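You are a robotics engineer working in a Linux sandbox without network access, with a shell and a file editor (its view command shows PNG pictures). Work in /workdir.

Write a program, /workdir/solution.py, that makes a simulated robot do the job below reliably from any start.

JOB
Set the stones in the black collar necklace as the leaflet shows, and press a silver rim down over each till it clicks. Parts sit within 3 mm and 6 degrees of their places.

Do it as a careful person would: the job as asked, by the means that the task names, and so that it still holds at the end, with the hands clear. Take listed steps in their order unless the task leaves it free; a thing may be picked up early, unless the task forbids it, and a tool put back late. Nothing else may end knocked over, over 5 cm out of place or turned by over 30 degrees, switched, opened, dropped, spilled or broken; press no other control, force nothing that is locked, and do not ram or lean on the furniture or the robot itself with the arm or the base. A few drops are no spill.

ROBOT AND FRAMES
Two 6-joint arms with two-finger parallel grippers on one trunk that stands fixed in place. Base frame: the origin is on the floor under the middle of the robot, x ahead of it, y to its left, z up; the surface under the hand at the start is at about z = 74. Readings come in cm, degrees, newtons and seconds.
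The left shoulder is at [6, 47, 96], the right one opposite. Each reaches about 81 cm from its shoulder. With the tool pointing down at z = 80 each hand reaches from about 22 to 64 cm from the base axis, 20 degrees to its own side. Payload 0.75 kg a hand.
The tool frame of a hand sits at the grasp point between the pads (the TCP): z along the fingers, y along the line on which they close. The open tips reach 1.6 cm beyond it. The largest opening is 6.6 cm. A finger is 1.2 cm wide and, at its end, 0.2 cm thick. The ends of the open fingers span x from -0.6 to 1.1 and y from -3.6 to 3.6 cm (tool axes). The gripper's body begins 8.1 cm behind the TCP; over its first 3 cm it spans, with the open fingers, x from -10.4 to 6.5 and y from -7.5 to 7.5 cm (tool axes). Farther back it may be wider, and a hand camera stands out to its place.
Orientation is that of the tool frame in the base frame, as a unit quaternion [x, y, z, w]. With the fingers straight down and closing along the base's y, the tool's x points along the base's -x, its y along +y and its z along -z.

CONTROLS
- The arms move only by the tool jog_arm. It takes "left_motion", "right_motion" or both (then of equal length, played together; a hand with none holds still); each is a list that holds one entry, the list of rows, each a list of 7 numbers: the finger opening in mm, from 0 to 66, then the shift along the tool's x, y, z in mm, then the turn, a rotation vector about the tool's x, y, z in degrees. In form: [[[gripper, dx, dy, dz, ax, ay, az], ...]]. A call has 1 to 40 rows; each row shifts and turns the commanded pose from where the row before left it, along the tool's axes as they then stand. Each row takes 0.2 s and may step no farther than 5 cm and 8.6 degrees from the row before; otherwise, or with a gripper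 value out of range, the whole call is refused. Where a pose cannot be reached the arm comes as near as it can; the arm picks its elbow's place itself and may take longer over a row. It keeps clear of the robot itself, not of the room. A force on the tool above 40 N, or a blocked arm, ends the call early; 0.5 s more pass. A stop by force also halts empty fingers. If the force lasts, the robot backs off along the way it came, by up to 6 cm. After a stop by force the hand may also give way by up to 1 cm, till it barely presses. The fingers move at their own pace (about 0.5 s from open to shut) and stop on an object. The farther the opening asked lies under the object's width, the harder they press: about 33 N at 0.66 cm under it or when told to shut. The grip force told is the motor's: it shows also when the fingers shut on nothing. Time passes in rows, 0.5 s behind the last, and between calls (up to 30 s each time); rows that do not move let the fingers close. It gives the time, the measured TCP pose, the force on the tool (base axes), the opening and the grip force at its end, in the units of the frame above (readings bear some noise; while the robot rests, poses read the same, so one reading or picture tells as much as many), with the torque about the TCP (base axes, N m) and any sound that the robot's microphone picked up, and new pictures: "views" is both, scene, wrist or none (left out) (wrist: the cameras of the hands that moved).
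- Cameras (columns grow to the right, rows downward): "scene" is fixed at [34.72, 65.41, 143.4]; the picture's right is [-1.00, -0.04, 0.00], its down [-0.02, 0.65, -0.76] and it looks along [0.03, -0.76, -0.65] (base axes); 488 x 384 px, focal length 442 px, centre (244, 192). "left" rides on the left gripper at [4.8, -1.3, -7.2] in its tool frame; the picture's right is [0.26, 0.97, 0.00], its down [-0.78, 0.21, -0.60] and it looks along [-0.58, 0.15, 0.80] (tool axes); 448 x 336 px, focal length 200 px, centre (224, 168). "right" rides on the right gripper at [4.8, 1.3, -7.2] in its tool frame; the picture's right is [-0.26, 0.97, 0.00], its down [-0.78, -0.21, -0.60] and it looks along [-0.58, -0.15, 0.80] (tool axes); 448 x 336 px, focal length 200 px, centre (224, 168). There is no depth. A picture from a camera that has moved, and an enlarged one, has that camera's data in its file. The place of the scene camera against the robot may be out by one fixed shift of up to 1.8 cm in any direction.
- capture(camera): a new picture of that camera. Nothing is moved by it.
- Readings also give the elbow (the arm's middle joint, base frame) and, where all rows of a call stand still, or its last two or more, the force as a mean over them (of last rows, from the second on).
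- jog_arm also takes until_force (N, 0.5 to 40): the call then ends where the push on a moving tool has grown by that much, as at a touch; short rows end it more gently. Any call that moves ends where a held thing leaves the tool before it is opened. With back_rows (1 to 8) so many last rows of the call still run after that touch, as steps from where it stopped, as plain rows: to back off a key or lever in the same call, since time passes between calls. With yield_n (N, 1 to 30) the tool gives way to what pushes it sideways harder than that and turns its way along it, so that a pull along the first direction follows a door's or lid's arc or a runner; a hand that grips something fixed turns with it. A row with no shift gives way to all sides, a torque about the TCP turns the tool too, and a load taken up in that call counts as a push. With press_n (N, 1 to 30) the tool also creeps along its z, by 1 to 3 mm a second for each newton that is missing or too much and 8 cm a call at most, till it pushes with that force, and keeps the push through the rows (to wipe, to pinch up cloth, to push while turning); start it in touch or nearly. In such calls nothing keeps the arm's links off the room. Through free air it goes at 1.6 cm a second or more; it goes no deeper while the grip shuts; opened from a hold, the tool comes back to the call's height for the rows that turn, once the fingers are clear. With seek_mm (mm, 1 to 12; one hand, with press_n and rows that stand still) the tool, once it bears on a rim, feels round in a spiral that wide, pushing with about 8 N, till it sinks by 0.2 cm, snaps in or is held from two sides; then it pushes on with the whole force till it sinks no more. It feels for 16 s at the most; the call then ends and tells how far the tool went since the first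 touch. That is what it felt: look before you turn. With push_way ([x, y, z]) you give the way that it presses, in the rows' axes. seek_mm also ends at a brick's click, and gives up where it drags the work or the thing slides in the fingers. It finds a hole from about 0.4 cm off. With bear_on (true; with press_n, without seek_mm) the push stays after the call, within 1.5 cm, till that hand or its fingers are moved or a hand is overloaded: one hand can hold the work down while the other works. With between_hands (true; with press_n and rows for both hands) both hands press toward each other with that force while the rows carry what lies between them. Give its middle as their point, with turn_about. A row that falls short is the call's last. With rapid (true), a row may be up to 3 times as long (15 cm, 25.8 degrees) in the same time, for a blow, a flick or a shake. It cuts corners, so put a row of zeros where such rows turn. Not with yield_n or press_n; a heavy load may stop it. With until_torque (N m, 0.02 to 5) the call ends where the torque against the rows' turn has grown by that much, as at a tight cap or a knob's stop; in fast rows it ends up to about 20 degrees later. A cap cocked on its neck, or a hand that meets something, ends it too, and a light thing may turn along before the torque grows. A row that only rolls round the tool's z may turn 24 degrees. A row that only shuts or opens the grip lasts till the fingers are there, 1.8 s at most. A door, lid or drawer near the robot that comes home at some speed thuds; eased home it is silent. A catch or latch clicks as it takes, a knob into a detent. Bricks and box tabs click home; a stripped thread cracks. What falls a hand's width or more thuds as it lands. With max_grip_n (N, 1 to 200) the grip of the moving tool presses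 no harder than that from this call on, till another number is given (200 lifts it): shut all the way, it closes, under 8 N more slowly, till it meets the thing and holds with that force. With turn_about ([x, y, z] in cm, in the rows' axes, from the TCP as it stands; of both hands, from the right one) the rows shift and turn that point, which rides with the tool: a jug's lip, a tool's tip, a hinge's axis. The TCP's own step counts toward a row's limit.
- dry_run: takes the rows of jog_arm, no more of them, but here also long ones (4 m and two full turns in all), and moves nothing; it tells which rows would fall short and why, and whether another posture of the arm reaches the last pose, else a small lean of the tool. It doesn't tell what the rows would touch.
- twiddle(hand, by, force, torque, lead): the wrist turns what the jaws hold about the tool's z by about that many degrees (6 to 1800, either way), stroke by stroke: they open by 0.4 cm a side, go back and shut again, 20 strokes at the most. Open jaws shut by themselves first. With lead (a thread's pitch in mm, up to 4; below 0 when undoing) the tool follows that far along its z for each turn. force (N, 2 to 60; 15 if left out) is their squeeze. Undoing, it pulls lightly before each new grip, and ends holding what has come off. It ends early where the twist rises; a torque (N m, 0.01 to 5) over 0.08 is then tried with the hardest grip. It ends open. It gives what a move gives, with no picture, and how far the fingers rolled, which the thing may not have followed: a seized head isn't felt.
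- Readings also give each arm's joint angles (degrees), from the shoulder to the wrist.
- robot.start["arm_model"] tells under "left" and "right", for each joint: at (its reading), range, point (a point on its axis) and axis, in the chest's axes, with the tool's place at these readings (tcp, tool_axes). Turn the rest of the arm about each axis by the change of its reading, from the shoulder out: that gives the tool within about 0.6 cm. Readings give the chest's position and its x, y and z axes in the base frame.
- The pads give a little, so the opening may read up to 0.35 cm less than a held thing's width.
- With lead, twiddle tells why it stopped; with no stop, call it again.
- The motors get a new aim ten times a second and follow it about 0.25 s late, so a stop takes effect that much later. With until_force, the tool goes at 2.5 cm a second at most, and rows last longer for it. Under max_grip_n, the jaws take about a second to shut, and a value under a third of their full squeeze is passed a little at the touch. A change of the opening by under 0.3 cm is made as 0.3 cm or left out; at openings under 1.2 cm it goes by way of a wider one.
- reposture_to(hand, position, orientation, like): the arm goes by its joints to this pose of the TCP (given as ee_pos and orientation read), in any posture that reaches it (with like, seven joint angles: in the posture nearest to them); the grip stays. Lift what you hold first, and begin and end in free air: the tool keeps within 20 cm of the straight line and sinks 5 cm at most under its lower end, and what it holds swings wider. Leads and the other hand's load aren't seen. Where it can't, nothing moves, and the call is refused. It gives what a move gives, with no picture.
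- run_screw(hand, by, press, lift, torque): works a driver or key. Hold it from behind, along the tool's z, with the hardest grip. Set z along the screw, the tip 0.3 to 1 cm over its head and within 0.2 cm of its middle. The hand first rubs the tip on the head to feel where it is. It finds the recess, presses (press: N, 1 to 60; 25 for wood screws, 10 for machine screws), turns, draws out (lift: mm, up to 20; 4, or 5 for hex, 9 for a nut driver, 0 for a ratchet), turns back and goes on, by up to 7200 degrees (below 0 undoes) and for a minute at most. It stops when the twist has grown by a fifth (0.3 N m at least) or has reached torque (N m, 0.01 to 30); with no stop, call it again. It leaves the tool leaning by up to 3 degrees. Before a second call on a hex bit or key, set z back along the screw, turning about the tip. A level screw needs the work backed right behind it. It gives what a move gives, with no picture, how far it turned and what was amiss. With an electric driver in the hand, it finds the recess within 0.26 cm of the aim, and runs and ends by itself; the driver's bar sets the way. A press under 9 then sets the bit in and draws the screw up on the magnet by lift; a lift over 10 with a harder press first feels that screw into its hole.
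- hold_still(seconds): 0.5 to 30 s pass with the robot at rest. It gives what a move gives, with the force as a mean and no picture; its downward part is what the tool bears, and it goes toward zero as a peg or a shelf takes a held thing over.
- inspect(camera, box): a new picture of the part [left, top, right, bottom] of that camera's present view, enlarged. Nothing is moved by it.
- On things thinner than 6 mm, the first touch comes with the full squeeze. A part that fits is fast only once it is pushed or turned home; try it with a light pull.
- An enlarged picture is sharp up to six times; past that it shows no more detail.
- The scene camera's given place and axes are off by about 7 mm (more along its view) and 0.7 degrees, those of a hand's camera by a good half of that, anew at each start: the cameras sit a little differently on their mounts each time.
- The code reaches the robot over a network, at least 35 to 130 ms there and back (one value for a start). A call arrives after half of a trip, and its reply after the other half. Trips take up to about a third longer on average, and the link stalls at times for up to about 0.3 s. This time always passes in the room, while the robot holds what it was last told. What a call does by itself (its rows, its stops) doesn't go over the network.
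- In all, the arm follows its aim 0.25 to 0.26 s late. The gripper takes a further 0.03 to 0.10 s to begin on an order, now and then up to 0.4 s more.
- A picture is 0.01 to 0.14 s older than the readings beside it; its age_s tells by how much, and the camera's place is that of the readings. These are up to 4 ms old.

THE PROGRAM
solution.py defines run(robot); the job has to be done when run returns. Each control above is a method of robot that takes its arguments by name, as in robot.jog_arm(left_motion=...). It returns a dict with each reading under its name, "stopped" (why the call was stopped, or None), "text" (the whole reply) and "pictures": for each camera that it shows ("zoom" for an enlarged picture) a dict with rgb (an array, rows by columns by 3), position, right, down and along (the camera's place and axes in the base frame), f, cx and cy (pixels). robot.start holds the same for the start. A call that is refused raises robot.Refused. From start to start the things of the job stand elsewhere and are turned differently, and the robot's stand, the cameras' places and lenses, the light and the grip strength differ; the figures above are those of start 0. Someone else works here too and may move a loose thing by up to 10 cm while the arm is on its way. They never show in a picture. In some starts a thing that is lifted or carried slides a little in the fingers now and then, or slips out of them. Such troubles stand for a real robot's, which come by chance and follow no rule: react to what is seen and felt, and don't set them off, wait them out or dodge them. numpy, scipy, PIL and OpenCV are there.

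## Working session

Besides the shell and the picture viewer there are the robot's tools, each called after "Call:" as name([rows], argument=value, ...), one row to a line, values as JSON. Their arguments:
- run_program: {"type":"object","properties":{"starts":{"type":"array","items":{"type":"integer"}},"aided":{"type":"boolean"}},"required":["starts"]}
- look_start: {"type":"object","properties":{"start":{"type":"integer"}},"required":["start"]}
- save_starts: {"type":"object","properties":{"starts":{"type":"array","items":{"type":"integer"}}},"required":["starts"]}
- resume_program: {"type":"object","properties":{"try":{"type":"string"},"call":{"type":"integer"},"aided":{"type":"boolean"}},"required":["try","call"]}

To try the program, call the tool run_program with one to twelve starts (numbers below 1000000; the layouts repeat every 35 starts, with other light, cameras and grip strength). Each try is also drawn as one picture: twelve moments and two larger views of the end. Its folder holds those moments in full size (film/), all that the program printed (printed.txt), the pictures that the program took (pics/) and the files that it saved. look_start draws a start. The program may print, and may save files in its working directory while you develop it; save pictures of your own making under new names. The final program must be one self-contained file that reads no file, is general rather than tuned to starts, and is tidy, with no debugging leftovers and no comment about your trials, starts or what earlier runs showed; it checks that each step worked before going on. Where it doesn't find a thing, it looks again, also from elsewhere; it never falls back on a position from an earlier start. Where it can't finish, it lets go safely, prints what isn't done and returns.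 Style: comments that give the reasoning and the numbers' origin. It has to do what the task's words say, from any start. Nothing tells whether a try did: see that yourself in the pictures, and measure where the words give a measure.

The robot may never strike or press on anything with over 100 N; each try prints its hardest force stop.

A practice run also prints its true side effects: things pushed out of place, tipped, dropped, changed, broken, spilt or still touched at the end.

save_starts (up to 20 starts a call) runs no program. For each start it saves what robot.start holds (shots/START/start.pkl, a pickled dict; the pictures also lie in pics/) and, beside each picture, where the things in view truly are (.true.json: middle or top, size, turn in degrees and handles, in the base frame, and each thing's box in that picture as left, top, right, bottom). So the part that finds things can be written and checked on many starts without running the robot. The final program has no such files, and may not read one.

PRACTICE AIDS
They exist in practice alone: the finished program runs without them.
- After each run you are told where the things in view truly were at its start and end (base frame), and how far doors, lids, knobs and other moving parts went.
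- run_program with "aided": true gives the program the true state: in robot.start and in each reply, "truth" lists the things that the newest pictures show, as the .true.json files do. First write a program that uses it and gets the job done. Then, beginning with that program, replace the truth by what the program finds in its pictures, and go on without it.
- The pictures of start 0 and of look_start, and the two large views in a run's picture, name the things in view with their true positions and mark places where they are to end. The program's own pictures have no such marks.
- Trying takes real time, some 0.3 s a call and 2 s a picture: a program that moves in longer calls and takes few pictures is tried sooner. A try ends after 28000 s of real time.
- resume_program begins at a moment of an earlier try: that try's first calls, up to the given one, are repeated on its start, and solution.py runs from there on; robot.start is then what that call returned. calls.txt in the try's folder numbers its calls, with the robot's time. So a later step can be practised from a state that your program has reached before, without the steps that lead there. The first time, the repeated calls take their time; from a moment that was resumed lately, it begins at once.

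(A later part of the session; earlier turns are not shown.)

```bash
cd /workdir/dev; cat src/80_hands.py
```

```text
# ---------------------------------------------------------------- taking and setting a part
SQUEEZE = .8        # cm under a part's width: from 0.66 on the grip has its full 33 N
PAD_GIVE = .11      # cm that the opening then reads under the width, give or take 0.06
CENTRED = .08       # cm: a rim's mouth is that much wider than the cup, and a stone's chamfer more
HOVER = .8          # of a part's base over its seat: clear of the cup's wall, and little enough for a stone to drop
GRIP_PUSHES = (7,)                  # N; from about 13 on, a rim that has caught on its cup slides in the fingers
TIP_PUSHES = 10, 16, 21, 25, 28     # N; a push fit needs up to about 25, and with friction 30 would read as a stop
# The fingertips may slide on a rim's face, most as it clicks. 0.39 cm to one side, one of them is in the groove between
# the rim and the stone; so no push begins more than 0.2 cm off, and from 0.28 cm on a tip is taken to be caught.
ON_FACE, IN_GROOVE = .2, .28


class CollarLost(Failed):
    def __init__(self):
        super().__init__("the collar isn't where it was")


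def tip_heights(tool, opening, pose):
    """How far the corners of the fingertips lie over the plane of this pose's base."""
    corners = np.vstack([finger_section(side, opening, 0) for side in (1, -1)]) @ tool[1].T + tool[0]
    return (corners - pose[0]) @ pose[1][:, 2]


def regain(arm, room):
    """After a stop: up by rows, which need no knowledge of the aim, and then tell the robot the aim anew."""
    for height in (2, 1):
        try:
            rise(arm, room, height)
        except Halted:
            continue
    for share in (.1, .5, 1):
        try:
            return arm.restart(drawn_in(arm.q, share))
        except arm.robot.Refused:
            continue


class Setter(Lookout):
    def __init__(self, robot):
        super().__init__(robot)
        self.part = None    # the part in the hand
        self.held = None    # and its pose in the tool frame

    def lower(self, position, axes):
        """A short way in nearly free air; the last cm is left to Arm.ease."""
        arm = self.arm
        goal = arm.joints_for((position, axes))
        if not np.isfinite(goal).all():
            raise Failed("out of reach")
        arm.follow(np.linspace(arm.q, goal, 3)[1:])

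    def take(self, part, plan):
        """Close the fingers on a part, going by two pictures on the way down."""
        self.use(plan.arm)
        arm, kind, pose = self.arm, part.kind, part.pose

        def over(axes, height):
            return grip_point(pose) - axes @ plan.pad + height * UP

        tips = tip_heights((over(plan.axes, 0), plan.axes), plan.opening, (pose[0], np.eye(3))).min() + pose[0][2]
        clear = kind.hull(pose)[:, 2].max() - tips + .4
        arm.opening = plan.opening
        part.stances.append(plan.axes)
        part.examined = False
        travel(arm, self.room, (over(plan.axes, clear + 2.7), plan.axes))
        for reach in (1.6, .8):
            picture = narrowed(arm.look(grip_point(pose), 3.2), kind, pose[0])
            fit = refit(picture, kind, pose, reach, [.4] * 3 + [1 if part.tilt < 1 else 3] * 3)
            # The two pictures agree within 0.1 cm or so, unless one of the fits is wrong.
            if not good(fit) or (reach < 1 and np.linalg.norm((fit.pose[0] - pose[0])[:2]) > .45):
                raise Failed(f"the {kind.name} isn't where it was")
            pose = fit.pose[0], pose[1] if part.tilt < 1 else fit.pose[1]
            if reach > 1:
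                self.lower(over(plan.axes, clear), plan.axes)
        for height, within in ((clear - .3, .25), (.5, .25), (0, 0), (0, .2)):
            if np.linalg.norm(over(arm.pose[1], height) - arm.pose[0]) > within:
                arm.ease(over(arm.pose[1], height))
        if arm.pose[0][2] > over(arm.pose[1], .4)[2]:
            raise Failed(f"the fingers don't get down beside the {kind.name}")
        arm.grip(2 * kind.radius - SQUEEZE)
        # The next size, and a stone's cup, are at least 0.3 cm wider or narrower.
        if abs(arm.width + PAD_GIVE - 2 * kind.radius) > .17:
            raise Failed(f"what the fingers hold isn't as wide as the {kind.name}")
        # Closing centres the part between the fingers and squares it to them.
        position, axes = relative(arm.pose, pose)
        axis = unit(axes[:, 2] * [1, 0, 1])
        self.part, self.held = part, (grip_point((position, axes)) * [1, 0, 1] - GRIP_HEIGHT * axis, axes_along(axis))
        self.room.load = kind.hull(self.held)

    def holds_fast(self, cup):
        """Try a gripped rim that lies on a cup with a light pull. If the collar comes along, set it down and let go."""
        arm, rim, low = self.arm, self.part, self.arm.pose[0]
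        position, axes = self.see_collar(arm.look(low, 6), cup, rim.kind)
        # In small steps, since a collar that is lifted over its disc may come down on top of it.
        for height in np.arange(.1, 1, .1):
            if arm.pose[0][2] < low[2] + min(height, DISC_TOP) - .07:
                arm.ease(low + min(height, DISC_TOP) * UP)
        picture = arm.look(low, 6)
        picture.block(rim.kind.hull(compose(picture.tool, self.held), .3))
        outline_at = collar_in_view(self.room, picture)
        stayed, came = (align(picture, outline_at, picture.best_slide(outline_at, [(position + way, axes)], .3, 2),
                              [.1, .1, .05, 2, 2, .5], (5, 3, 2, 2)) for way in (0, picture.tool[0] - low))
        fit = max(stayed, came, key=lambda fit: fit.share)
        if (cup.pose(fit.pose)[0] - cup.pose((position, axes))[0])[2] < (picture.tool[0] - low)[2] / 2:
            return False
        self.press(rim, low)
        return True

    def lift(self):
        """Lift the part and see just how it sits in the fingers."""
        arm, part = self.arm, self.part
        self.withdraw()
        picture = arm.look(grip_point(compose(arm.pose, self.held)), 2.5)
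        expected = compose(picture.tool, self.held)
        fit = refit(picture, part.kind, expected, .4, [.1] * 3 + [1.5 if part.tilt < 1 else 3] * 3)
        self.held = relative(picture.tool, fit.pose)
        if not self.watch_hold(picture):
            raise Failed(f"the {part.kind.name} sits badly in the fingers")

    def watch_hold(self, picture):
        """Follow the part if it has slid in the fingers; says whether its pose there is known."""
        kind, pose = self.part.kind, compose(picture.tool, self.held)
        if self.arm.empty:
            raise Failed(f"the {kind.name} slipped out")
        stayed = align(picture, lambda at: kind.outline(at, picture.pose[0]), pose, [.01] * 3 + [.1] * 3, [1.5])
        free = refit(picture, kind, pose, .6, [.2] * 3 + [6] * 3)
        # A free fit always gains a little, and may catch on the cup behind; so it has to be clearly better.
        slid = merit(free) > merit(stayed) + .2 * stayed.length and good(free, .5)
        if slid:
            self.held = relative(picture.tool, free.pose)
        return slid or good(stayed, .3)

    def release(self, spare):
        self.part, self.room.load = None, NO_LOAD
        self.arm.grip(self.arm.width + spare)

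    def withdraw(self):
        """Up and away, the first cm slowly."""
        self.arm.ease(self.arm.pose[0] + .9 * UP, touching=True)
        rise(self.arm, self.room, .8)

    def let_go(self, spare):
        self.release(spare)
        self.withdraw()

    def lay_down(self, put):
        """Set the part on the table or the board, feeling for it, since its height is only known to some mm."""
        arm, part = self.arm, self.part

        def over(axes, height):
            return put.spot - axes @ grip_point(self.held) + height * UP

        travel(arm, self.room, (over(put.axes, 4.5), put.axes))
        self.lower(over(put.axes, 1.4), put.axes)
        arm.ease(over(arm.pose[1], .6))
        for depth in (.3, .7, 1.1):
            arm.ease(over(arm.pose[1], -depth), touching=True)
            if arm.pose[0][2] > over(arm.pose[1], .3 - depth)[2]:
                break
        arm.relax()
        pose = compose(arm.pose, self.held)
        middle = pose[0] + pose[1][:, 2] * part.kind.height / 2
        part.pose = resting(self.room, part.kind, middle + 20 * UP, middle, pose[1][:, 2] if abs(put.tilt) > 45 else UP)
        part.stances = []
        self.let_go(1.2)

    def line_up(self, cup, axes, hover, centred):
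        """Bring the held part, or else the point of the hand that self.held names, to hover over a cup. Hand and cup
        are measured in the same picture, so the arm's errors drop out. Gives the cup's seat as this arm sees it,
        or None if the part has slid and needs a new stance."""
        arm, room, part = self.arm, self.room, self.part
        seat, slant = cup.pose(room.collar)[0], slant_of(self.held[1][:, 2])

        def over(axes, height):
            return seat - axes @ self.held[0] + height * UP

        travel(arm, room, (over(axes, 3.5), axes))
        for look in range(14):
            picture = arm.look(seat + .6 * UP, 6)
            if part:
                self.watch_hold(picture)
                if abs(slant_of(self.held[1][:, 2]) - slant) > 3:
                    rise(arm, room)
                    return None
                picture.block(part.kind.hull(compose(picture.tool, self.held), .05))
            fit = track_collar(arm, room, picture)
            if not good(fit):
                raise CollarLost()
            seat = cup.pose(fit.pose)[0]
            miss = arm.pose[0] - over(arm.pose[1], 0)
            if look == 0:
                # Where there is a stone already, its dome has to be cleared.
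                self.lower(over(axes, 1.4 if part and part.kind.hue else 2), axes)
            elif look > 1 and np.hypot(*miss[:2]) < centred * np.clip((look - 1) / 4, 1, 2) and miss[2] < hover + .2:
                return seat
            else:
                arm.ease(over(arm.pose[1], hover))
        raise Failed("the hand won't line up with the cup")

    def off_middle(self, rim):
        """How far the fingertips on a rim's face lie to one side, along the line on which they close."""
        top = compose(self.arm.pose, self.held)[0]
        picture = self.arm.look(top, 2.2, .03)
        fit = refit(picture, rim.kind, (top - RIM_HEIGHT * UP, np.eye(3)), .7, [.4, .4, .15, 2, 2, 2])
        return abs((compose(fit.pose, (RIM_HEIGHT * UP, np.eye(3)))[0] - top) @ picture.tool[1][:, 1]) if good(fit, .3) else np.inf

    def unwedge(self, rim):
        """A fingertip in the groove would take the collar up with it; closing the fingers works it out over the dome."""
        arm = self.arm
        for change in (-.6, .6) if self.off_middle(rim) > IN_GROOVE else ():
            # The robot takes the fingertip's coming free for a load that is lost, and ends that move.
            with suppress(Halted):
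                arm.ease(arm.pose[0] + .35 * UP, touching=True)
            with suppress(Halted):
                arm.grip(arm.opening + change)

    def press(self, rim, goal):
        """Go down to the goal and push harder and harder till the rim clicks; then take the hand away."""
        arm, gripped = self.arm, self.part is not None
        arm.clicked = False
        try:
            # Friction may leave a step 0.2 cm short and as far to one side; each further step makes up for that.
            for height in (.35, .15, 0, 0):
                miss = arm.pose[0] - goal
                if miss[2] > height + .12 or np.hypot(*miss[:2]) > CENTRED:
                    arm.ease(goal + height * UP, touching=height < .3)
            arm.push(3, arm.q)
            anchor = arm.q
            for newtons in GRIP_PUSHES if gripped else TIP_PUSHES:
                if (not gripped and self.off_middle(rim) > ON_FACE) or arm.clicked:
                    break
                arm.push(newtons, anchor)
            if gripped:
                # A light push stays on till the fingers are open, or the hand may spring back and take the rim along.
                arm.push(3, arm.q)
                self.release(.8)
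            arm.relax()
            if not gripped:
                self.unwedge(rim)
            self.withdraw()
        except Halted:
            # Let go before anything else, or the rim takes the collar up with it.
            if not gripped:
                self.unwedge(rim)
            self.release(.5)
            regain(arm, self.room)
        finally:
            rim.fast = arm.clicked
            # One that hasn't clicked may have come off, so it counts as loose till it is seen on its cup.
            rim.cup = self.room.cup_near(rim.pose[0], 1) if rim.fast else None

    def see_collar(self, picture, cup, kind):
        """The collar in this picture, whatever lies in this cup masked; notes where it has got to."""
        free = picture.free.copy()
        picture.block(kind.hull(cup.pose(self.room.collar), .3))
        fit = track_collar(self.arm, self.room, picture)
        picture.free = free
        if not good(fit):
            raise CollarLost()
        self.room.move_collar(fit.pose)
        return fit.pose

    def sits_in(self, picture, kind, cup):
        """Whether a stone lies in the middle of its cup, or a rim well enough on it to be pressed."""
        seat = cup.pose(self.see_collar(picture, cup, kind))
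        if kind.hue:
            # Under 0.1 cm when it is seated, over 0.2 when it rides on the wall.
            return colour_miss(picture, kind, seat, self.room.rimmed(cup)) < .16
        fit = refit(picture, kind, seat, .8, [.4, .4, .1, 5, 5, 5])
        position, axes = relative(seat, fit.pose)
        # A rim that rests on its cup is seen within 0.25 cm of the middle, one that is cocked from 0.37 on.
        return good(fit) and np.hypot(*position[:2]) < .31 and angle_between(axes[:, 2], UP) < 12 \
            and framed(picture, kind, fit.pose)

    def check_seat(self, part, cup):
        """Look from where the hand is, and in doubt from a little farther off."""
        point = cup.pose(self.room.collar, 1)[0]
        sits = self.sits_in(self.arm.look(point, 6), part.kind, cup) or part.fast \
            or self.sits_in(self.look_at(point, 16, 6, lambda sight, q: steep(sight), [self.arm]), part.kind, cup)
        part.cup = cup if sits else None
        if not sits:
            raise Failed(f"the {part.kind.name} doesn't sit right")

    def set_in(self, cup, seat):
        """From the hover: drop the stone, or push the rim on. Lowered any farther, a stone would be cocked by the
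        fingertips landing on the cup's wall."""
        arm, part = self.arm, self.part
        part.pose, part.stances = cup.pose(self.room.collar), []
        if part.kind.hue:
            self.let_go(.5)
        else:
            self.press(part, seat - arm.pose[1] @ self.held[0] + (RESTING + .1) * UP)
        self.check_seat(part, cup)

    def press_home(self, rim):
        """Press on the top face of a rim that rests on its cup."""
        plan = pressing(self.arms, self.room, rim, self.arm)
        if plan is None:
            raise Failed(f"there is no way to press the {rim.kind.name}")
        rim.stances.append(plan.axes)
        self.use(plan.arm)
        arm, cup = self.arm, rim.cup
        arm.opening, self.held = plan.opening, (plan.pad, plan.axes.T)
        # The face is 0.5 cm wide, so the fingertips needn't be as well centred as a part.
        seat = self.line_up(cup, plan.axes, RESTING + RIM_HEIGHT + .4, 1.6 * CENTRED)
        self.press(rim, seat - arm.pose[1] @ plan.pad + (RESTING + RIM_HEIGHT - .1) * UP)
        self.check_seat(rim, cup)
        if not rim.fast:
            raise Failed(f"the {rim.kind.name} didn't click")
```

```bash
cd /workdir/dev; cat src/90_main.py
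```

```text
# ---------------------------------------------------------------- the job
STEPS = 48      # for each kind of part: two that both lie upside down take about fifteen
SURVEY = 9      # steps that a new survey of the whole table counts for
TRIES = 4       # a part that can't be lifted in so many may be a phantom, so everything is looked for anew
PRESSES = 3     # a rim that hasn't clicked after so many is tried with a pull, and set anew if it comes off


class Job(Setter):
    def __init__(self, robot):
        super().__init__(robot)
        self.lost_at = None     # where a part was last known that isn't there any more
        self.reviewed = False   # whether the stones have been seen in their cups since a part was last taken
        self.steps_left = dict.fromkeys(STONES + RIMS, STEPS)

    def open_cups(self, kind):
        """The cups that are ready for a part of this kind, from right to left."""
        room = self.room
        cups = [cup for cup in room.cups if cup.size == kind.size
                and sum(part.cup is cup for part in room.parts) == (0 if kind.hue else 1)]
        return sorted(cups, key=lambda cup: cup.pose(room.collar)[0][1])

    def unpressed(self, kind):
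        return [part for part in self.room.parts if part.kind is kind and kind in RIMS and part.cup and not part.fast]

    def loose(self, kinds):
        """The parts of these kinds that aren't in a cup or on one, the surest first."""
        return sorted((part for part in self.room.parts if part.kind in kinds and not part.cup), key=lambda part: -part.merit)

    def all_seen(self):
        wanted = len(self.room.cups)
        return len(self.loose(STONES)) >= wanted and sum(part.merit > SURE for part in self.loose(RIMS)) >= wanted \
            and len(self.loose(SPARES)) >= len(SPARES)

    def forget(self, part):
        self.room.parts.remove(part)
        if part.kind.hue or part.merit > SURE:
            self.lost_at = part.middle

    def search(self, kind):
        """A part is wanting: it was taken for another size, was moved, has rolled off or was overlooked."""
        while kind in RIMS and not self.loose([kind]):
            doubtful = [part for part in self.loose(RIMS) if not part.examined]
            if not doubtful:
                break
            part = min(doubtful, key=lambda part: (abs(part.kind.size - kind.size), -part.merit))
            if not self.examine(part):
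                self.forget(part)
        if not self.loose([kind]) and self.lost_at is None:
            self.survey_anew(kind)

    def survey_anew(self, kind):
        self.steps_left[kind] -= SURVEY
        for part in self.loose(STONES + RIMS):
            self.room.parts.remove(part)
        self.survey(self.room.collar[0], 60)

    def choose(self, kind):
        """The part to go on with, and its cup."""
        room, cups = self.room, self.open_cups(kind)
        parts = sorted(self.loose([kind])[:len(cups)], key=lambda part: part.middle[1])
        if not parts:
            return None, None
        # What lies on the collar is in the way, so it comes first; else begin on the side of the arm that is out.
        part = next((part for part in parts if room.beside_collar(part.middle) < 0), parts[-1 if self.arm.side == "left" else 0])
        if len(parts) == len(cups) and room.beside_collar(part.middle) > 0:
            return part, cups[parts.index(part)]
        return part, min(cups, key=lambda cup: np.linalg.norm(cup.pose(room.collar)[0] - part.middle))

    def step(self, kind):
        """Bring one part of this kind home, or a step nearer to that."""
        for rim in self.unpressed(kind):
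            if len(rim.stances) < PRESSES:
                return self.press_home(rim)
            rim.cup = None
        # A rim is only put over a stone that is known to be there; but one that lies on the collar would hide it.
        if kind in RIMS and not self.reviewed and all(self.room.beside_collar(rim.middle) > 0 for rim in self.loose(RIMS)):
            self.reviewed = True
            return self.review_stones(False)
        if self.lost_at is not None:
            middle, self.lost_at, count = self.lost_at, None, len(self.loose([kind]))
            self.survey(middle, 13, lambda: sum(part.merit > SURE or bool(kind.hue) for part in self.loose([kind])) > count)
        part, cup = self.choose(kind)
        if part is None:
            return self.search(kind)
        if part.tries == TRIES:
            return self.survey_anew(kind)
        if not part.examined:
            if not self.examine(part):
                return self.forget(part)
            if part.kind is not kind or not part.examined:
                return
        part.tries += 1
        planner = Planner(self.arms, self.room, part, cup)
        if self.pick_up(planner):
            self.deliver(planner)
        else:
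            self.make_room(part)

    def pick_up(self, planner):
        """Says whether there was a way to."""
        plan = planner.best()
        if plan:
            self.reviewed = False
            part, cup = planner.part, planner.lies_in
            self.take(part, plan)
            if cup and not part.kind.hue and self.holds_fast(cup):
                # One that was pressed in full has gone home unheard; any other may only be jammed.
                part.fast = part.fast or len(part.stances) > PRESSES
                self.check_seat(part, cup)
                raise Failed(f"the {part.kind.name} won't come off its cup")
            self.lift()
            self.part.tries = 0
        return plan is not None

    def planner_for(self, part):
        """For a part that is only to be laid aside, any cup of its size will do."""
        return Planner(self.arms, self.room, part, next(cup for cup in self.room.cups if cup.size == part.kind.size))

    def make_room(self, part):
        """No hand gets at this part: see if its neighbours are really there, and lay the nearest one aside."""
        def apart(other):
            return np.linalg.norm(other.middle - part.middle)

        neighbours = sorted((other for other in self.loose(STONES + RIMS + SPARES) if 0 < apart(other) < 7), key=apart)
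        phantoms = [other for other in neighbours if not other.examined and not self.examine(other)]
        for other in phantoms:
            self.forget(other)
        if phantoms:
            return
        for planner in (self.planner_for(other) for other in neighbours if other.examined and other.kind not in SPARES):
            if self.pick_up(planner):
                return self.put_aside(planner)
        part.examined = False
        raise Failed(f"there is no way to take the {part.kind.name}")

    def deliver(self, planner):
        """Take the held part to its cup; where this hand can't do that with this hold, lay it down for a better one."""
        for _ in range(3):
            put = planner.into_cup(self.arm, slant_of(self.held[1][:, 2]), grip_point(self.held))
            if put.cost > planner.least + 2 * DETOUR or tip_heights(ORIGIN, self.arm.width, self.held).min() < -.05:
                break
            seat = self.line_up(planner.cup, put.axes, HOVER, CENTRED)
            if seat is not None:
                return self.set_in(planner.cup, seat)
        self.put_aside(planner)

    def put_aside(self, planner):
        put = planner.onto_table(self.arm, slant_of(self.held[1][:, 2]), grip_point(self.held))
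        if put.axes is None:
            # No free place suits this hold, so the part goes back to where it came from.
            put = Put(0, self.part.stances[-1], grip_point(self.part.pose), self.part.tilt)
        self.lay_down(put)

    def view_collar(self, distance):
        middle = compose(self.room.collar, ([-5, 0, CUP_TOP], np.eye(3)))[0]
        return self.look_at(middle, distance, 10, lambda sight, q: steep(sight))

    def review_stones(self, rimmed):
        """See that the bare stones, or those under rims, are still in their cups: at a glance, and in doubt from near."""
        room, picture = self.room, self.view_collar(24)
        fit = track_collar(self.arm, room, picture)
        for part in [part for part in room.parts if part.cup and part.kind.hue and room.rimmed(part.cup) == rimmed]:
            if not good(fit) or colour_miss(picture, part.kind, part.cup.pose(fit.pose), rimmed) > .25:
                point = part.cup.pose(room.collar, 1)[0]
                self.look_at(point, 16, 6, lambda sight, q: steep(sight))
                self.attempt(self.check_seat, part, part.cup)

    def recover(self, why):
        """Get the hand free and empty after a step has failed."""
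        arm, part = self.arm, self.part
        fell_at = arm.pose[0]
        if not part:
            arm.grip(max(arm.opening, arm.width + .6))
        if isinstance(why, Halted):
            regain(arm, self.room)
        if part and arm.empty:
            self.release(1)
            self.room.parts.remove(part)
            self.lost_at = fell_at
        rise(arm, self.room)
        if isinstance(why, CollarLost):
            self.reviewed = False
            self.find_collar()
        if self.part:
            self.put_aside(self.planner_for(part))

    def attempt(self, action, *arguments):
        """Do a step; if it fails, clear up after it. Says whether it went through."""
        try:
            action(*arguments)
            return True
        except Failed as failure:
            why = failure
        for _ in range(3):
            print(f"Trying again: {why}.")
            try:
                self.recover(why)
                break
            except Failed as failure:
                why = failure
        return False

    def next_kind(self):
        """The leaflet's order: the stones from the middle outward, and then the rims in the same way."""
        return next((kind for kind in STONES + RIMS
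                     if (self.open_cups(kind) or self.unpressed(kind)) and self.steps_left[kind] > 0), None)

    def work(self):
        if not any(self.attempt(self.get_ready) for _ in range(2)):
            return
        self.attempt(self.survey, self.room.collar[0], 46, self.all_seen, False)
        while kind := self.next_kind():
            self.steps_left[kind] -= 1
            self.attempt(self.step, kind)
        self.attempt(self.review_stones, True)

    def clear_hands(self):
        """One hand is parked already; the other stands back so far that its fingertips are over 25 cm from the work."""
        if self.part:
            self.let_go(1)
        self.view_collar(36)


def run(robot):
    job = Job(robot)
    job.work()
    job.attempt(job.clear_hands) or job.attempt(job.clear_hands)
    for kind in STONES + RIMS:
        done = sum(part.fast or bool(kind.hue and part.cup) for part in job.room.parts if part.kind is kind)
        wanting = sum(cup.size == kind.size for cup in job.room.cups) - done
        if wanting:
            print(f"Not done: {wanting} x {kind.name}.")
```

```bash
cd /workdir/dev; cat src/50_find.py src/70_eyes.py
```

```text
# ---------------------------------------------------------------- finding the parts
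def good(fit, share=.42):
    return fit.length > 2 and fit.share > share


def refit(picture, kind, pose, reach, spread):
    """The part's pose in a close picture, when it lies within reach (cm) of this one."""
    def outline_at(at):
        return kind.outline(at, picture.pose[0])

    scale, sight = picture.scale(pose[0]), unit(pose[0] - picture.pose[0])
    guesses = [(pose[0] + depth * spread[2] * sight, pose[1]) for depth in (-1, 0, 1)]
    guess = picture.best_slide(outline_at, guesses, reach, max(2, int(.05 * scale)))
    return align(picture, outline_at, guess, spread, np.maximum(np.array([.12, .09, .06, .045, .03, .03]) * scale, 1.5))


def collar_in_view(room, picture):
    """The collar's outline with the rims that lie on it, without what the parts in its cups hide from the camera."""
    pieces, posts = [COLLAR], []
    for part in room.parts:
        if part.cup:
            height = SHOULDER_HEIGHT if part.kind.hue else RIM_HEIGHT + RESTING * (not part.fast)
            top = on_collar(part.cup.angle, CUP_CIRCLE, CUP_FLOOR + height)
            posts.append((top, part.kind.radius))
            # Over the outer cups the fingers hide nearly all else.
            pieces += [circle(top, STONE_RADII[part.kind.size] + edge, .25) for edge in (-.15, .375) if not part.kind.hue]
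    outline, eye = joined(pieces), relative(room.collar, picture.pose)[0]
    for top, radius in posts:
        points = outline[0]
        # Where the sight line from each point passes the post, from its foot to a little over its top.
        shares = np.linspace(0, 1, 4)[:, None, None] * (top[2] + .1 - points[:, 2:]) / (eye[2] - points[:, 2:])
        apart = np.linalg.norm((points + shares * (eye - points) - top)[..., :2], axis=2).min(0)
        outline = only(outline, (apart > radius + .08) | (points[:, 2] > top[2] - .01))
    return lambda pose: placed(outline, pose)


def track_collar(arm, room, picture):
    """The collar as this picture shows it to this arm."""
    outline_at, (position, axes) = collar_in_view(room, picture), room.collar
    scale = picture.scale(position)

    def fitted(heights, turns, spread):
        merits, guesses = picture.slide(outline_at, [(position + z * UP, turn(2, a) @ axes) for z in heights for a in turns], 1, 2)
        return max((align(picture, outline_at, guesses[i], 2 * arm.doubt(position) + np.diag(spread) ** 2,
                          (.2 * scale, .12 * scale, 3, 2, 2), room.collar) for i in np.argsort(-merits)[:3]), key=lambda fit: fit.share)

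    # In some postures the arm is out by half a cm, and a finger may have turned the collar or lifted it onto the disc.
    # But a freer fit always gains a little, as by taking a cup's inner edge for its outer; so it has to be clearly better.
    fit = fitted([0], [0], [.1, .1, .1, .1, .1, .3])
    free = fitted([-.4, 0, .4], np.arange(-7.5, 8, 1.5), [.3, .3, .3, 1, 1, 2])
    return free if good(free, fit.share + .06) else fit


def directions(tilts, spacing):
    """Unit vectors with these tilts from upright, about that many degrees apart all round."""
    return np.vstack([turn(2, np.linspace(0, 360, max(round(360 * np.sin(np.radians(tilt)) / spacing), 1), endpoint=False))
                      @ turn(1, tilt)[:, 2] for tilt in tilts])


def resting(room, kind, ray_from, point, axis):
    """The pose of a part with this axis that is seen at the point, when it lies on what is under it."""
    tilt = angle_between(axis, UP)
    if 12 < tilt < 70 and abs(room.beside_board(point)) < kind.radius + .5:
        z = room.board_top + .1  # it leans on the board's edge
    else:
        z = room.ground(point) + kind.rest_height(tilt) + (kind.height / 2 - GRIP_HEIGHT) * axis[2]
    middle = ray_from + (point - ray_from) * (z - ray_from[2]) / (point[2] - ray_from[2])
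    return middle - axis * kind.height / 2, axes_along(axis)


def merit(fit):
    """Outline that lies on edges speaks for a fit, and the rest against it; but faint edges are often missed."""
    return fit.matched - .4 * fit.length


def identify(pictures, room, kinds, point, axes, reach, count):
    """Which of the kinds lies near the point, and how. So many unlike guesses are fitted; gives (kind, a fit for each
    picture) for each, the best first."""
    if abs(room.beside_board(point)) < 3:
        # A part that leans on the board's edge is tilted square to it.
        leaning = turn(1, np.r_[15:66:5, -160:-114:9])[:, :, 2] @ axes_along(UP, room.off_board(point)).T
        axes = np.vstack([axes, leaning[leaning[:, 2] > axes[:, 2].min() - .01]])
    tried = []
    for kind in kinds:
        merits, poses = zip(*[picture.slide(lambda pose: kind.outline(pose, picture.pose[0]),
                                            [resting(room, kind, picture.pose[0], point, axis) for axis in axes],
                                            reach, max(1, round(.08 * picture.scale(point)))) for picture in pictures])
        for axis, total, *found in zip(axes, sum(merits), *poses):
            # A long outline gathers more by chance.
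            length = sum(kind.outline(pose, picture.pose[0])[2].sum() for picture, pose in zip(pictures, found))
            tried.append((total - .2 * length, kind, axis, found))
    best = []
    for _, kind, axis, poses in sorted(tried, key=lambda entry: -entry[0]):
        if len(best) < count and all(kind is not other or angle_between(axis, theirs) > 22 for other, theirs, _ in best):
            best.append((kind, axis, [resting(room, kind, picture.pose[0], pose[0] + axis * kind.height / 2, axis)
                                      for picture, pose in zip(pictures, poses)]))
    return sorted([(kind, settle(pictures, kind, poses)) for kind, _, poses in best], key=lambda entry: -sum(map(merit, entry[1])))


def settle(pictures, kind, poses):
    """Fit a part in several pictures. They share its axis, but each has its own error of some mm in the place."""
    start, spread = poses, np.array([.3, .3, .3, 8, 8, 8])
    for reach in (.16, .12, .09, .06, .04, .03):
        fits = [align(picture, lambda at: kind.outline(at, picture.pose[0]), pose, spread,
                      [max(reach * picture.scale(pose[0]), 1.5)], (first[0], pose[1]))
                for picture, pose, first in zip(pictures, poses, start)]
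        weights = [np.linalg.inv(np.linalg.inv(fit.information + np.diag(1 / spread ** 2))[3:, 3:] + np.eye(3)) for fit in fits]
        turns = [weight @ twist_between(poses[0], fit.pose)[3:] for weight, fit in zip(weights, fits)]
        axes = rotation(np.linalg.solve(sum(weights), sum(turns))) @ poses[0][1]
        poses = [(fit.pose[0] + (fit.pose[1] - axes)[:, 2] * kind.height / 2, axes) for fit in fits]
    return [Fit(pose, fit.information, fit.length, fit.matched) for pose, fit in zip(poses, fits)]


WOOD = np.array([1.16, 1, .78])  # red, green and blue of the table and the board in white light
SURE = 4.5          # a rim with this merit in the survey is one; corners and shadows stay under it, and so do a few rims
FAINT = 9           # a stone's tint is over 12 even in the hand's shadow; an empty cup's is under 6
SURVEY_SCALE = 12   # pixels to the cm in the levelled picture, about what the camera gives from the survey's height


def balanced(picture):
    """The picture without its colour cast, which is told by the wood that fills most of it."""
    pixels = picture.smooth[::4, ::4].reshape(-1, 3)
    wood = pixels[(pixels.mean(1) > 50) & (pixels[:, 0] > 1.1 * pixels[:, 2])]
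    gains = np.clip(WOOD / np.median(wood / wood[:, 1:2], 0), .88, 1.12) if len(wood) > 200 else 1
    return (picture.rgb * gains).astype(np.float32)


def tint_of(picture, kind):
    """How strongly each pixel has a stone's colour: in full within 11 degrees of its hue, not at all from 44 on."""
    phases = np.radians(2 * kind.hue - np.array([0, 120, 240], np.float32))
    rgb = cv2.GaussianBlur(balanced(picture), (0, 0), .8)
    along, across = rgb @ np.cos(phases), abs(rgb @ np.sin(phases))
    return along - 1.3 * np.maximum(across - .2 * along, 0)


def framed(picture, kind, pose):
    """Whether a rim in this pose has its stone's colour in the middle and not on its face. By their edges alone,
    a bare stone and its cup would pass for a rim."""
    tint, radius = tint_of(picture, STONES[kind.size]), STONE_RADII[kind.size]
    middle, face = (lookup(tint, picture.project(placed(circle(RIM_HEIGHT * UP, r, .05), pose)[0])[None])
                    for r in (radius / 2, radius))
    # A bare stone's colour covers over 0.3 of that circle, give or take the fit's error; a rim leaves under 0.1.
    return np.median(middle) > FAINT and np.mean(face > max(.35 * np.median(middle), FAINT)) < .15


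def colour_miss(picture, kind, pose, rimmed=False):
    """How far (cm) the middle of a stone's colour lies from where this pose has it; infinite if it isn't there.
    Unlike its edges, the colour can't be mixed up with the cup's wall."""
    tint = tint_of(picture, kind)
    lip, radius = (RIM_HEIGHT, kind.radius - LEDGE) if rimmed else (CUP_TOP - CUP_FLOOR, kind.radius)
    rings = np.vstack([circle([0, 0, max(z, lip)], min(r, radius) + .01, .1)[0] for r, z in kind.profile])
    hull = cv2.convexHull(np.round(picture.project(rings @ pose[1].T + pose[0]) * 16).astype(np.int32))
    expected, scale = cv2.fillConvexPoly(np.zeros_like(picture.free), hull, 1, shift=4), picture.scale(pose[0])
    near = cv2.distanceTransform(1 - expected, cv2.DIST_L2, 3) < .7 * scale
    expected = expected * picture.free > 0
    if expected.sum() < (radius * scale) ** 2 or np.median(tint[expected]) < FAINT:
        return np.inf
    seen = (tint > max(.35 * np.median(tint[expected]), 7)) & near & (picture.free > 0)
    return np.linalg.norm(np.argwhere(seen).mean(0) - np.argwhere(expected).mean(0)) / scale


def colour_masks(picture, kinds):
    """Where the picture has each stone's colour."""
    hue, saturation, value = np.moveaxis(cv2.cvtColor(balanced(picture) / 255, cv2.COLOR_RGB2HSV), -1, 0)
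    for kind in kinds:
        # The wood's own hue lies between red and yellow, so those two have to be strong to count.
        strength, width = (.6, 6) if kind.hue < 30 else (.26, 13)
        yield (abs((hue / 2 - kind.hue + 90) % 180 - 90) <= width) & (saturation > strength) & (value > .1)


def narrowed(picture, kind, point):
    """For a stone, only edges near its colour count: the board's side looks much like a stone on its edge.
    Shade and glare take up to 0.35 cm off the colour."""
    if not kind.hue:
        return picture
    off_colour = 1 - cv2.medianBlur(next(colour_masks(picture, [kind])).astype(np.uint8), 5)
    return picture.heeding((cv2.distanceTransform(off_colour, cv2.DIST_L2, 3) < .35 * picture.scale(point)).astype(np.uint8))


def glints(picture, kind, pose):
    """Whether a lamp is mirrored in the face that a stone turns to the camera. Such a spot stands out by over 120 on
    a dome and by under 50 on a base. The wall mirrors a streak either way up, so it is left out."""
    radius, domed = kind.radius - .25, (picture.pose[0] - pose[0]) @ pose[1][:, 2] > 0
    rings = ((SHOULDER_HEIGHT, radius), (kind.height, radius / 2)) if domed else ((0, radius),)
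    pixels = picture.project(placed(joined(circle(z * UP, r, .1) for z, r in rings), pose)[0])
    face = cv2.fillConvexPoly(np.zeros_like(picture.free), cv2.convexHull(pixels.round().astype(np.int32)), 1)
    spots = cv2.morphologyEx(picture.smooth.min(2), cv2.MORPH_TOPHAT, np.ones((2 * int(.2 * picture.scale(pose[0])) + 1,) * 2))
    return (spots * face).max() > 80


def ring_spots(level):
    """Pixels round which edges run on all sides, as round a rim. Grain and the board's edge run one way only."""
    n = int(1.9 * SURVEY_SCALE)
    y, x = np.mgrid[-n:n + 1, -n:n + 1] / SURVEY_SCALE
    radius, angle, field = np.hypot(x, y) + 1e-9, 2 * np.arctan2(y, x), level.field(1).astype(np.float32)
    sides = []
    for side in np.arange(4) * np.pi / 2:
        weights = ((radius > .5) & (radius < 1.8)) / radius * np.maximum(np.cos(angle - side), 0) ** 2
        sides.append(sum(cv2.filter2D(field[..., i], -1, weights * wave(angle)) for i, wave in enumerate((np.cos, np.sin)))
                     / weights.sum())
    roundness = np.min(sides, 0)
    return np.argwhere((roundness == cv2.dilate(roundness, np.ones((n + 9, n + 9)))) & (roundness > .05))[:, ::-1]


def spot_parts(picture, room, middle, handled):
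    """The parts that a picture from high up shows whole. Once parts have been handled, one may also lie on the collar
    or stand on its edge."""
    level = picture.levelled(middle, 22, SURVEY_SCALE)
    spots = []
    for kind, mask in zip(STONES + SPARES, colour_masks(level, STONES + SPARES)):
        _, _, stats, pixels = cv2.connectedComponentsWithStats(cv2.morphologyEx(mask * level.free, cv2.MORPH_OPEN, np.ones((3, 3))))
        share = stats[:, cv2.CC_STAT_AREA] / (np.pi * (kind.radius * SURVEY_SCALE) ** 2)
        spots += [([kind], pixel) for pixel in pixels[(share > .3) & (share < 2.2)]]
    spots += [(RIMS, pixel) for pixel in ring_spots(level)
              if all(np.linalg.norm(pixel - stone) > 2 * SURVEY_SCALE for _, stone in spots)]
    parts = []
    for kinds, pixel in spots:
        point = level.at_height(pixel, middle[2])
        if not room.on_table(point) or (room.beside_collar(point) < .5 and not handled) \
                or not picture.shows(circle(point, 1, 1)[0]).all():
            continue
        # A rim on its edge looks much like the board's edge, or like what shows between the table and the stand.
        by_board, by_stand = abs(room.beside_board(point)) < 2.5, point[0] < STAND_FRONT + 6
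        on_edge = kinds is not RIMS or (handled and not by_board and not by_stand)
        tilts = [0, 180] + [20, 35, 50] * int(by_board) + [90] * int(on_edge)
        kind, (fit,) = identify([picture], room, kinds, point, directions(tilts, 25), .7, 4)[0]
        if merit(fit) > (0 if kind.hue else SURE if by_stand else 1.5):
            parts.append(Part(kind, fit.pose, merit(fit)))
    return parts


def recognise(pictures, room, kinds, point):
    """The part in two close pictures: its kind, its fits, and their lead in merit over any other kind or pose."""
    guesses = identify(pictures, room, kinds, point, directions(range(0, 181, 15), 15), 1.8, 12)
    # Either way up a stone has much the same outline, but only its dome glints: the hand may shade one view, not both.
    domed = np.zeros(3)
    if kinds[0].hue:
        shines = np.array([glints(picture, kinds[0], fit.pose) for picture, fit in zip(pictures, guesses[0][1])])
        domed = (2 * shines - 1.1 * (not shines.any())) @ unit([picture.pose[0] - point for picture in pictures])

    def worth(guess):
        one, other = (fit.pose for fit in guess[1])
        # The arm's errors part the two places by up to 0.7 cm.
        return sum(map(merit, guess[1])) + domed @ one[1][:, 2] - 3 * max(np.linalg.norm(one[0] - other[0]) - .7, 0)

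    kind, fits = best = max(guesses, key=worth)
    rivals = [worth(guess) for guess in guesses
              if guess[0] is not kind or angle_between(guess[1][0].pose[1][:, 2], fits[0].pose[1][:, 2]) > 25]
    return kind, fits, worth(best) - max(rivals, default=0)


def crossing(pictures, points):
    """The point nearest to the sight lines from the pictures' cameras through these points."""
    across = [np.eye(3) - np.outer(*[unit(point - picture.pose[0])] * 2) for picture, point in zip(pictures, points)]
    return np.linalg.solve(sum(across) + 1e-3 * np.eye(3), sum(m @ point for m, point in zip(across, points)) + 1e-3 * points[0])
# ---------------------------------------------------------------- looking about
def parking(arm):
    """Over the table's near corner on the arm's own side, clear of the other arm's work."""
    return np.array([28, -42. * MIRROR[arm.side], 97]), turn(1, 180)


def steep(sight):
    return (angle_between(sight, -UP) / 25) ** 2


class Lookout:
    """Works one arm at a time, and keeps the room's model up to date with the hands' cameras."""

    def __init__(self, robot):
        self.robot = robot
        self.arms = [Arm(robot, side) for side in MIRROR]
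        # The collar has to be in the reach of both hands, so the search for it starts straight ahead.
        self.room = Room((np.array([56, 0, TABLE_GUESS + BOARD_THICK]), np.eye(3)))
        self.vain_looks = []  # from where to where, for each close look that settled nothing

    def use(self, arm):
        if arm is not self.arm:
            travel(self.arm, self.room, parking(self.arm))
            self.arm = arm

    def look_at(self, point, distance, half_height, wish, arms=None):
        """A picture of a point from about that distance; wish(sight lines, joints) is the cost of a view."""
        rise(self.arm, self.room, .3)
        for farther in (1, 1.3, 1.7):
            options = []
            for arm in arms or self.arms:
                q, sight, cost = views(arm, self.room, point, distance * farther)
                if len(q):
                    cost = cost + wish(sight, q) + .3 * effort(q, arm.q) + 2.5 * (arm is not self.arm)
                    options += [(cost[i], arm, q[i]) for i in np.argsort(cost)[:6]]
            for _, arm, goal in sorted(options, key=lambda option: option[0]):
                path = way_to(arm, self.room, goal)
                if path is not None:
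                    self.use(arm)
                    arm.follow(path)
                    return arm.look(point, half_height, .15)
        raise Failed("no view")

    def get_ready(self):
        """Find where each camera sits on its hand, where the collar is and how far each joint reads wrong."""
        for arm in self.arms:
            arm.restart(inverse(arm.side, *parking(arm)))
        for arm in self.arms:
            self.use(arm)
            for opening in (4.5, 3.5, 5.5):
                arm.grip(opening)
                if fit_mount(arm):
                    break
                # The fingertips didn't stand out against what is behind them.
                travel(arm, self.room, (arm.pose[0] + [4, 7 * MIRROR[arm.side], 0], parking(arm)[1]))
            else:
                raise Failed(f"the {arm.side} camera doesn't find its fingertips")
        self.find_collar()
        sightings = []
        for arm in self.arms[::1 if self.arm is self.arms[0] else -1]:
            used = []

            def unlike_before(sight, q):
                apart = np.min([np.linalg.norm((q - other) * [1, 1, 1, 1, 1, .3], axis=1) for other in used], 0) if used else 0
                return steep(sight) / 3 - apart / 15

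            for distance in (42, 34, 26, 20, 20, 17):
                middle = compose(self.room.collar, ([-2, 0, DISC_TOP], np.eye(3)))[0]
                picture = self.look_at(middle, distance, 11, unlike_before, [arm])
                used.append(picture.q)
                yaw = rotation_vector(self.room.collar[1])[2]
                fit = search_collar(picture, self.room.collar[0], 5, yaw + np.arange(-9, 10, 3))
                if fit:
                    sightings.append((arm, picture, fit, arm.doubt(fit.pose[0])))
                    calibrate(self.arms, self.room, sightings)

    def find_collar(self):
        for shift in ([0, 0, 0], [-6, -14, 0], [-6, 14, 0], [-14, 0, 0]):
            point = self.room.collar[0] + shift
            picture = self.look_at(point, 42, 24, lambda sight, q: steep(sight))
            fit = search_collar(picture, point, 22, np.arange(0, 360, 5))
            if fit:
                return self.room.move_collar(fit.pose)
        raise Failed("the collar is not to be seen")

    def survey(self, middle, radius, enough=lambda: False, handled=True):
        """Look over the table within that radius, picture by picture, till all of it is seen or enough is found."""
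        room = self.room
        cells = np.array([[x, y, room.board_top] for x in range(21, 80, 3) for y in range(-66, 67, 3)])
        cells = cells[room.on_table(cells) & (np.linalg.norm((cells - middle)[:, :2], axis=1) < radius)]
        cells = cells[(room.beside_collar(cells) > 0) | handled]
        while len(cells) and not enough():
            # A picture takes in some 11 cm all round; go on where that brings most, the arm's own side first.
            gain = (np.linalg.norm(cells[:, None] - cells, axis=2) < 11).sum(1)
            far = np.linalg.norm(cells - SHOULDER[self.arm.side], axis=1) + np.linalg.norm(cells - self.arm.pose[0], axis=1)
            target = cells[np.argmax(gain - .4 * far)]
            seen = np.linalg.norm(cells - target, axis=1) < 4
            try:
                picture = self.look_at(target, 32, 12, lambda sight, q: steep(sight))
            except Halted:
                raise
            except Failed:
                cells = cells[~seen]
                continue
            seen |= np.all([picture.shows(cells + offset) for offset in circle(0, 3, 2.4)[0]], 0)
            cells = cells[~seen]
            for part in spot_parts(picture, room, target, handled):
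                self.note(part)

    def note(self, part):
        """Enter a part in the room, unless it is one that is known better already."""
        room = self.room
        cup = room.cup_near(part.middle, .6)
        if cup and not part.kind.hue and not any(other.cup is cup for other in room.parts):
            return  # an empty cup is a ring too
        for other in room.parts:
            apart = np.linalg.norm((other.middle - part.middle)[:2])
            if other.cup:
                if apart < (1.2 if other.kind is part.kind or (other.kind in RIMS and not part.kind.hue) else 0):
                    return
            elif apart < 2.2 and (other.kind is part.kind or not (other.kind.hue and part.kind.hue)):
                # Colour is surer than a ring.
                if not other.examined and (bool(part.kind.hue), part.merit) > (bool(other.kind.hue), other.merit):
                    other.kind, other.pose, other.merit = part.kind, part.pose, part.merit
                return
        room.parts.append(part)

    def examine(self, part):
        """Make sure of a part's kind and pose from two close, slanting views; says whether it may be there."""
        room, pictures, point = self.room, [], part.middle

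        def slanting(sight, q):
            # From straight above, a part looks much the same either way up.
            cost = ((angle_between(sight, -UP) - 40) / 10) ** 2
            for eye, target in self.vain_looks:
                cost += 4 * (np.linalg.norm(target - point) < 3) * (angle_between(sight, target - eye) < 25)
            for picture in pictures:
                cost += (np.maximum(55 - angle_between(sight, point - picture.pose[0]), 0) / 12) ** 2
            return cost

        for _ in range(2):
            picture = self.look_at(point, 16, 4, slanting, [self.arm] if pictures else None)
            pictures.append(narrowed(picture, part.kind, point))
            self.vain_looks.append((picture.pose[0], point))
            part.looks += 1
            if (pictures[-1].heeded * picture.free).sum() < (1.5 * part.kind.radius * picture.scale(point)) ** 2:
                return False
        kind, fits, lead = recognise(pictures, room, [part.kind] if part.kind.hue else RIMS, point)
        share = sum(fit.matched for fit in fits) / max(sum(fit.length for fit in fits), 12)
        axis = fits[0].pose[1][:, 2]
        middle = crossing(pictures, [fit.pose[0] + axis * kind.height / 2 for fit in fits])
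        if share < .33 or middle[2] > room.board_top + TALLEST:
            return False  # there is nothing, or it is printed on the leaflet
        by_collar = room.beside_collar(middle) < 1
        if by_collar:
            pose = middle - axis * kind.height / 2, axes_along(axis)
        else:
            # With nothing to lean on, a part that is nearly level is level.
            if angle_between(axis, UP) < (12 if abs(room.beside_board(middle)) < 2.5 else 25):
                axis = UP
            pose = resting(room, kind, middle + 20 * UP, middle, axis)
        off = np.linalg.norm((middle - point)[:2])
        as_before = part.looks > 2 and kind is part.kind and off < .5 and angle_between(axis, part.axis) < 15
        part.kind, part.pose = kind, pose
        # A rim mirrors the wood, so that only some 0.4 of its outline may show; among the cups as much fits by chance,
        # but not twice in the same way. A poor fit off the pictures' middle only tells where to look.
        enough = .6 if off > 1 else .5 if lead < 2 or (by_collar and not as_before) else .38
        if share > enough and lead > 1:
            part.examined, part.merit, part.looks = True, np.inf, 0
            del self.vain_looks[-2:]
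            room.leaflet = max(room.leaflet, room.local(middle)[0] + kind.radius + .8)
        return part.looks < 6
```

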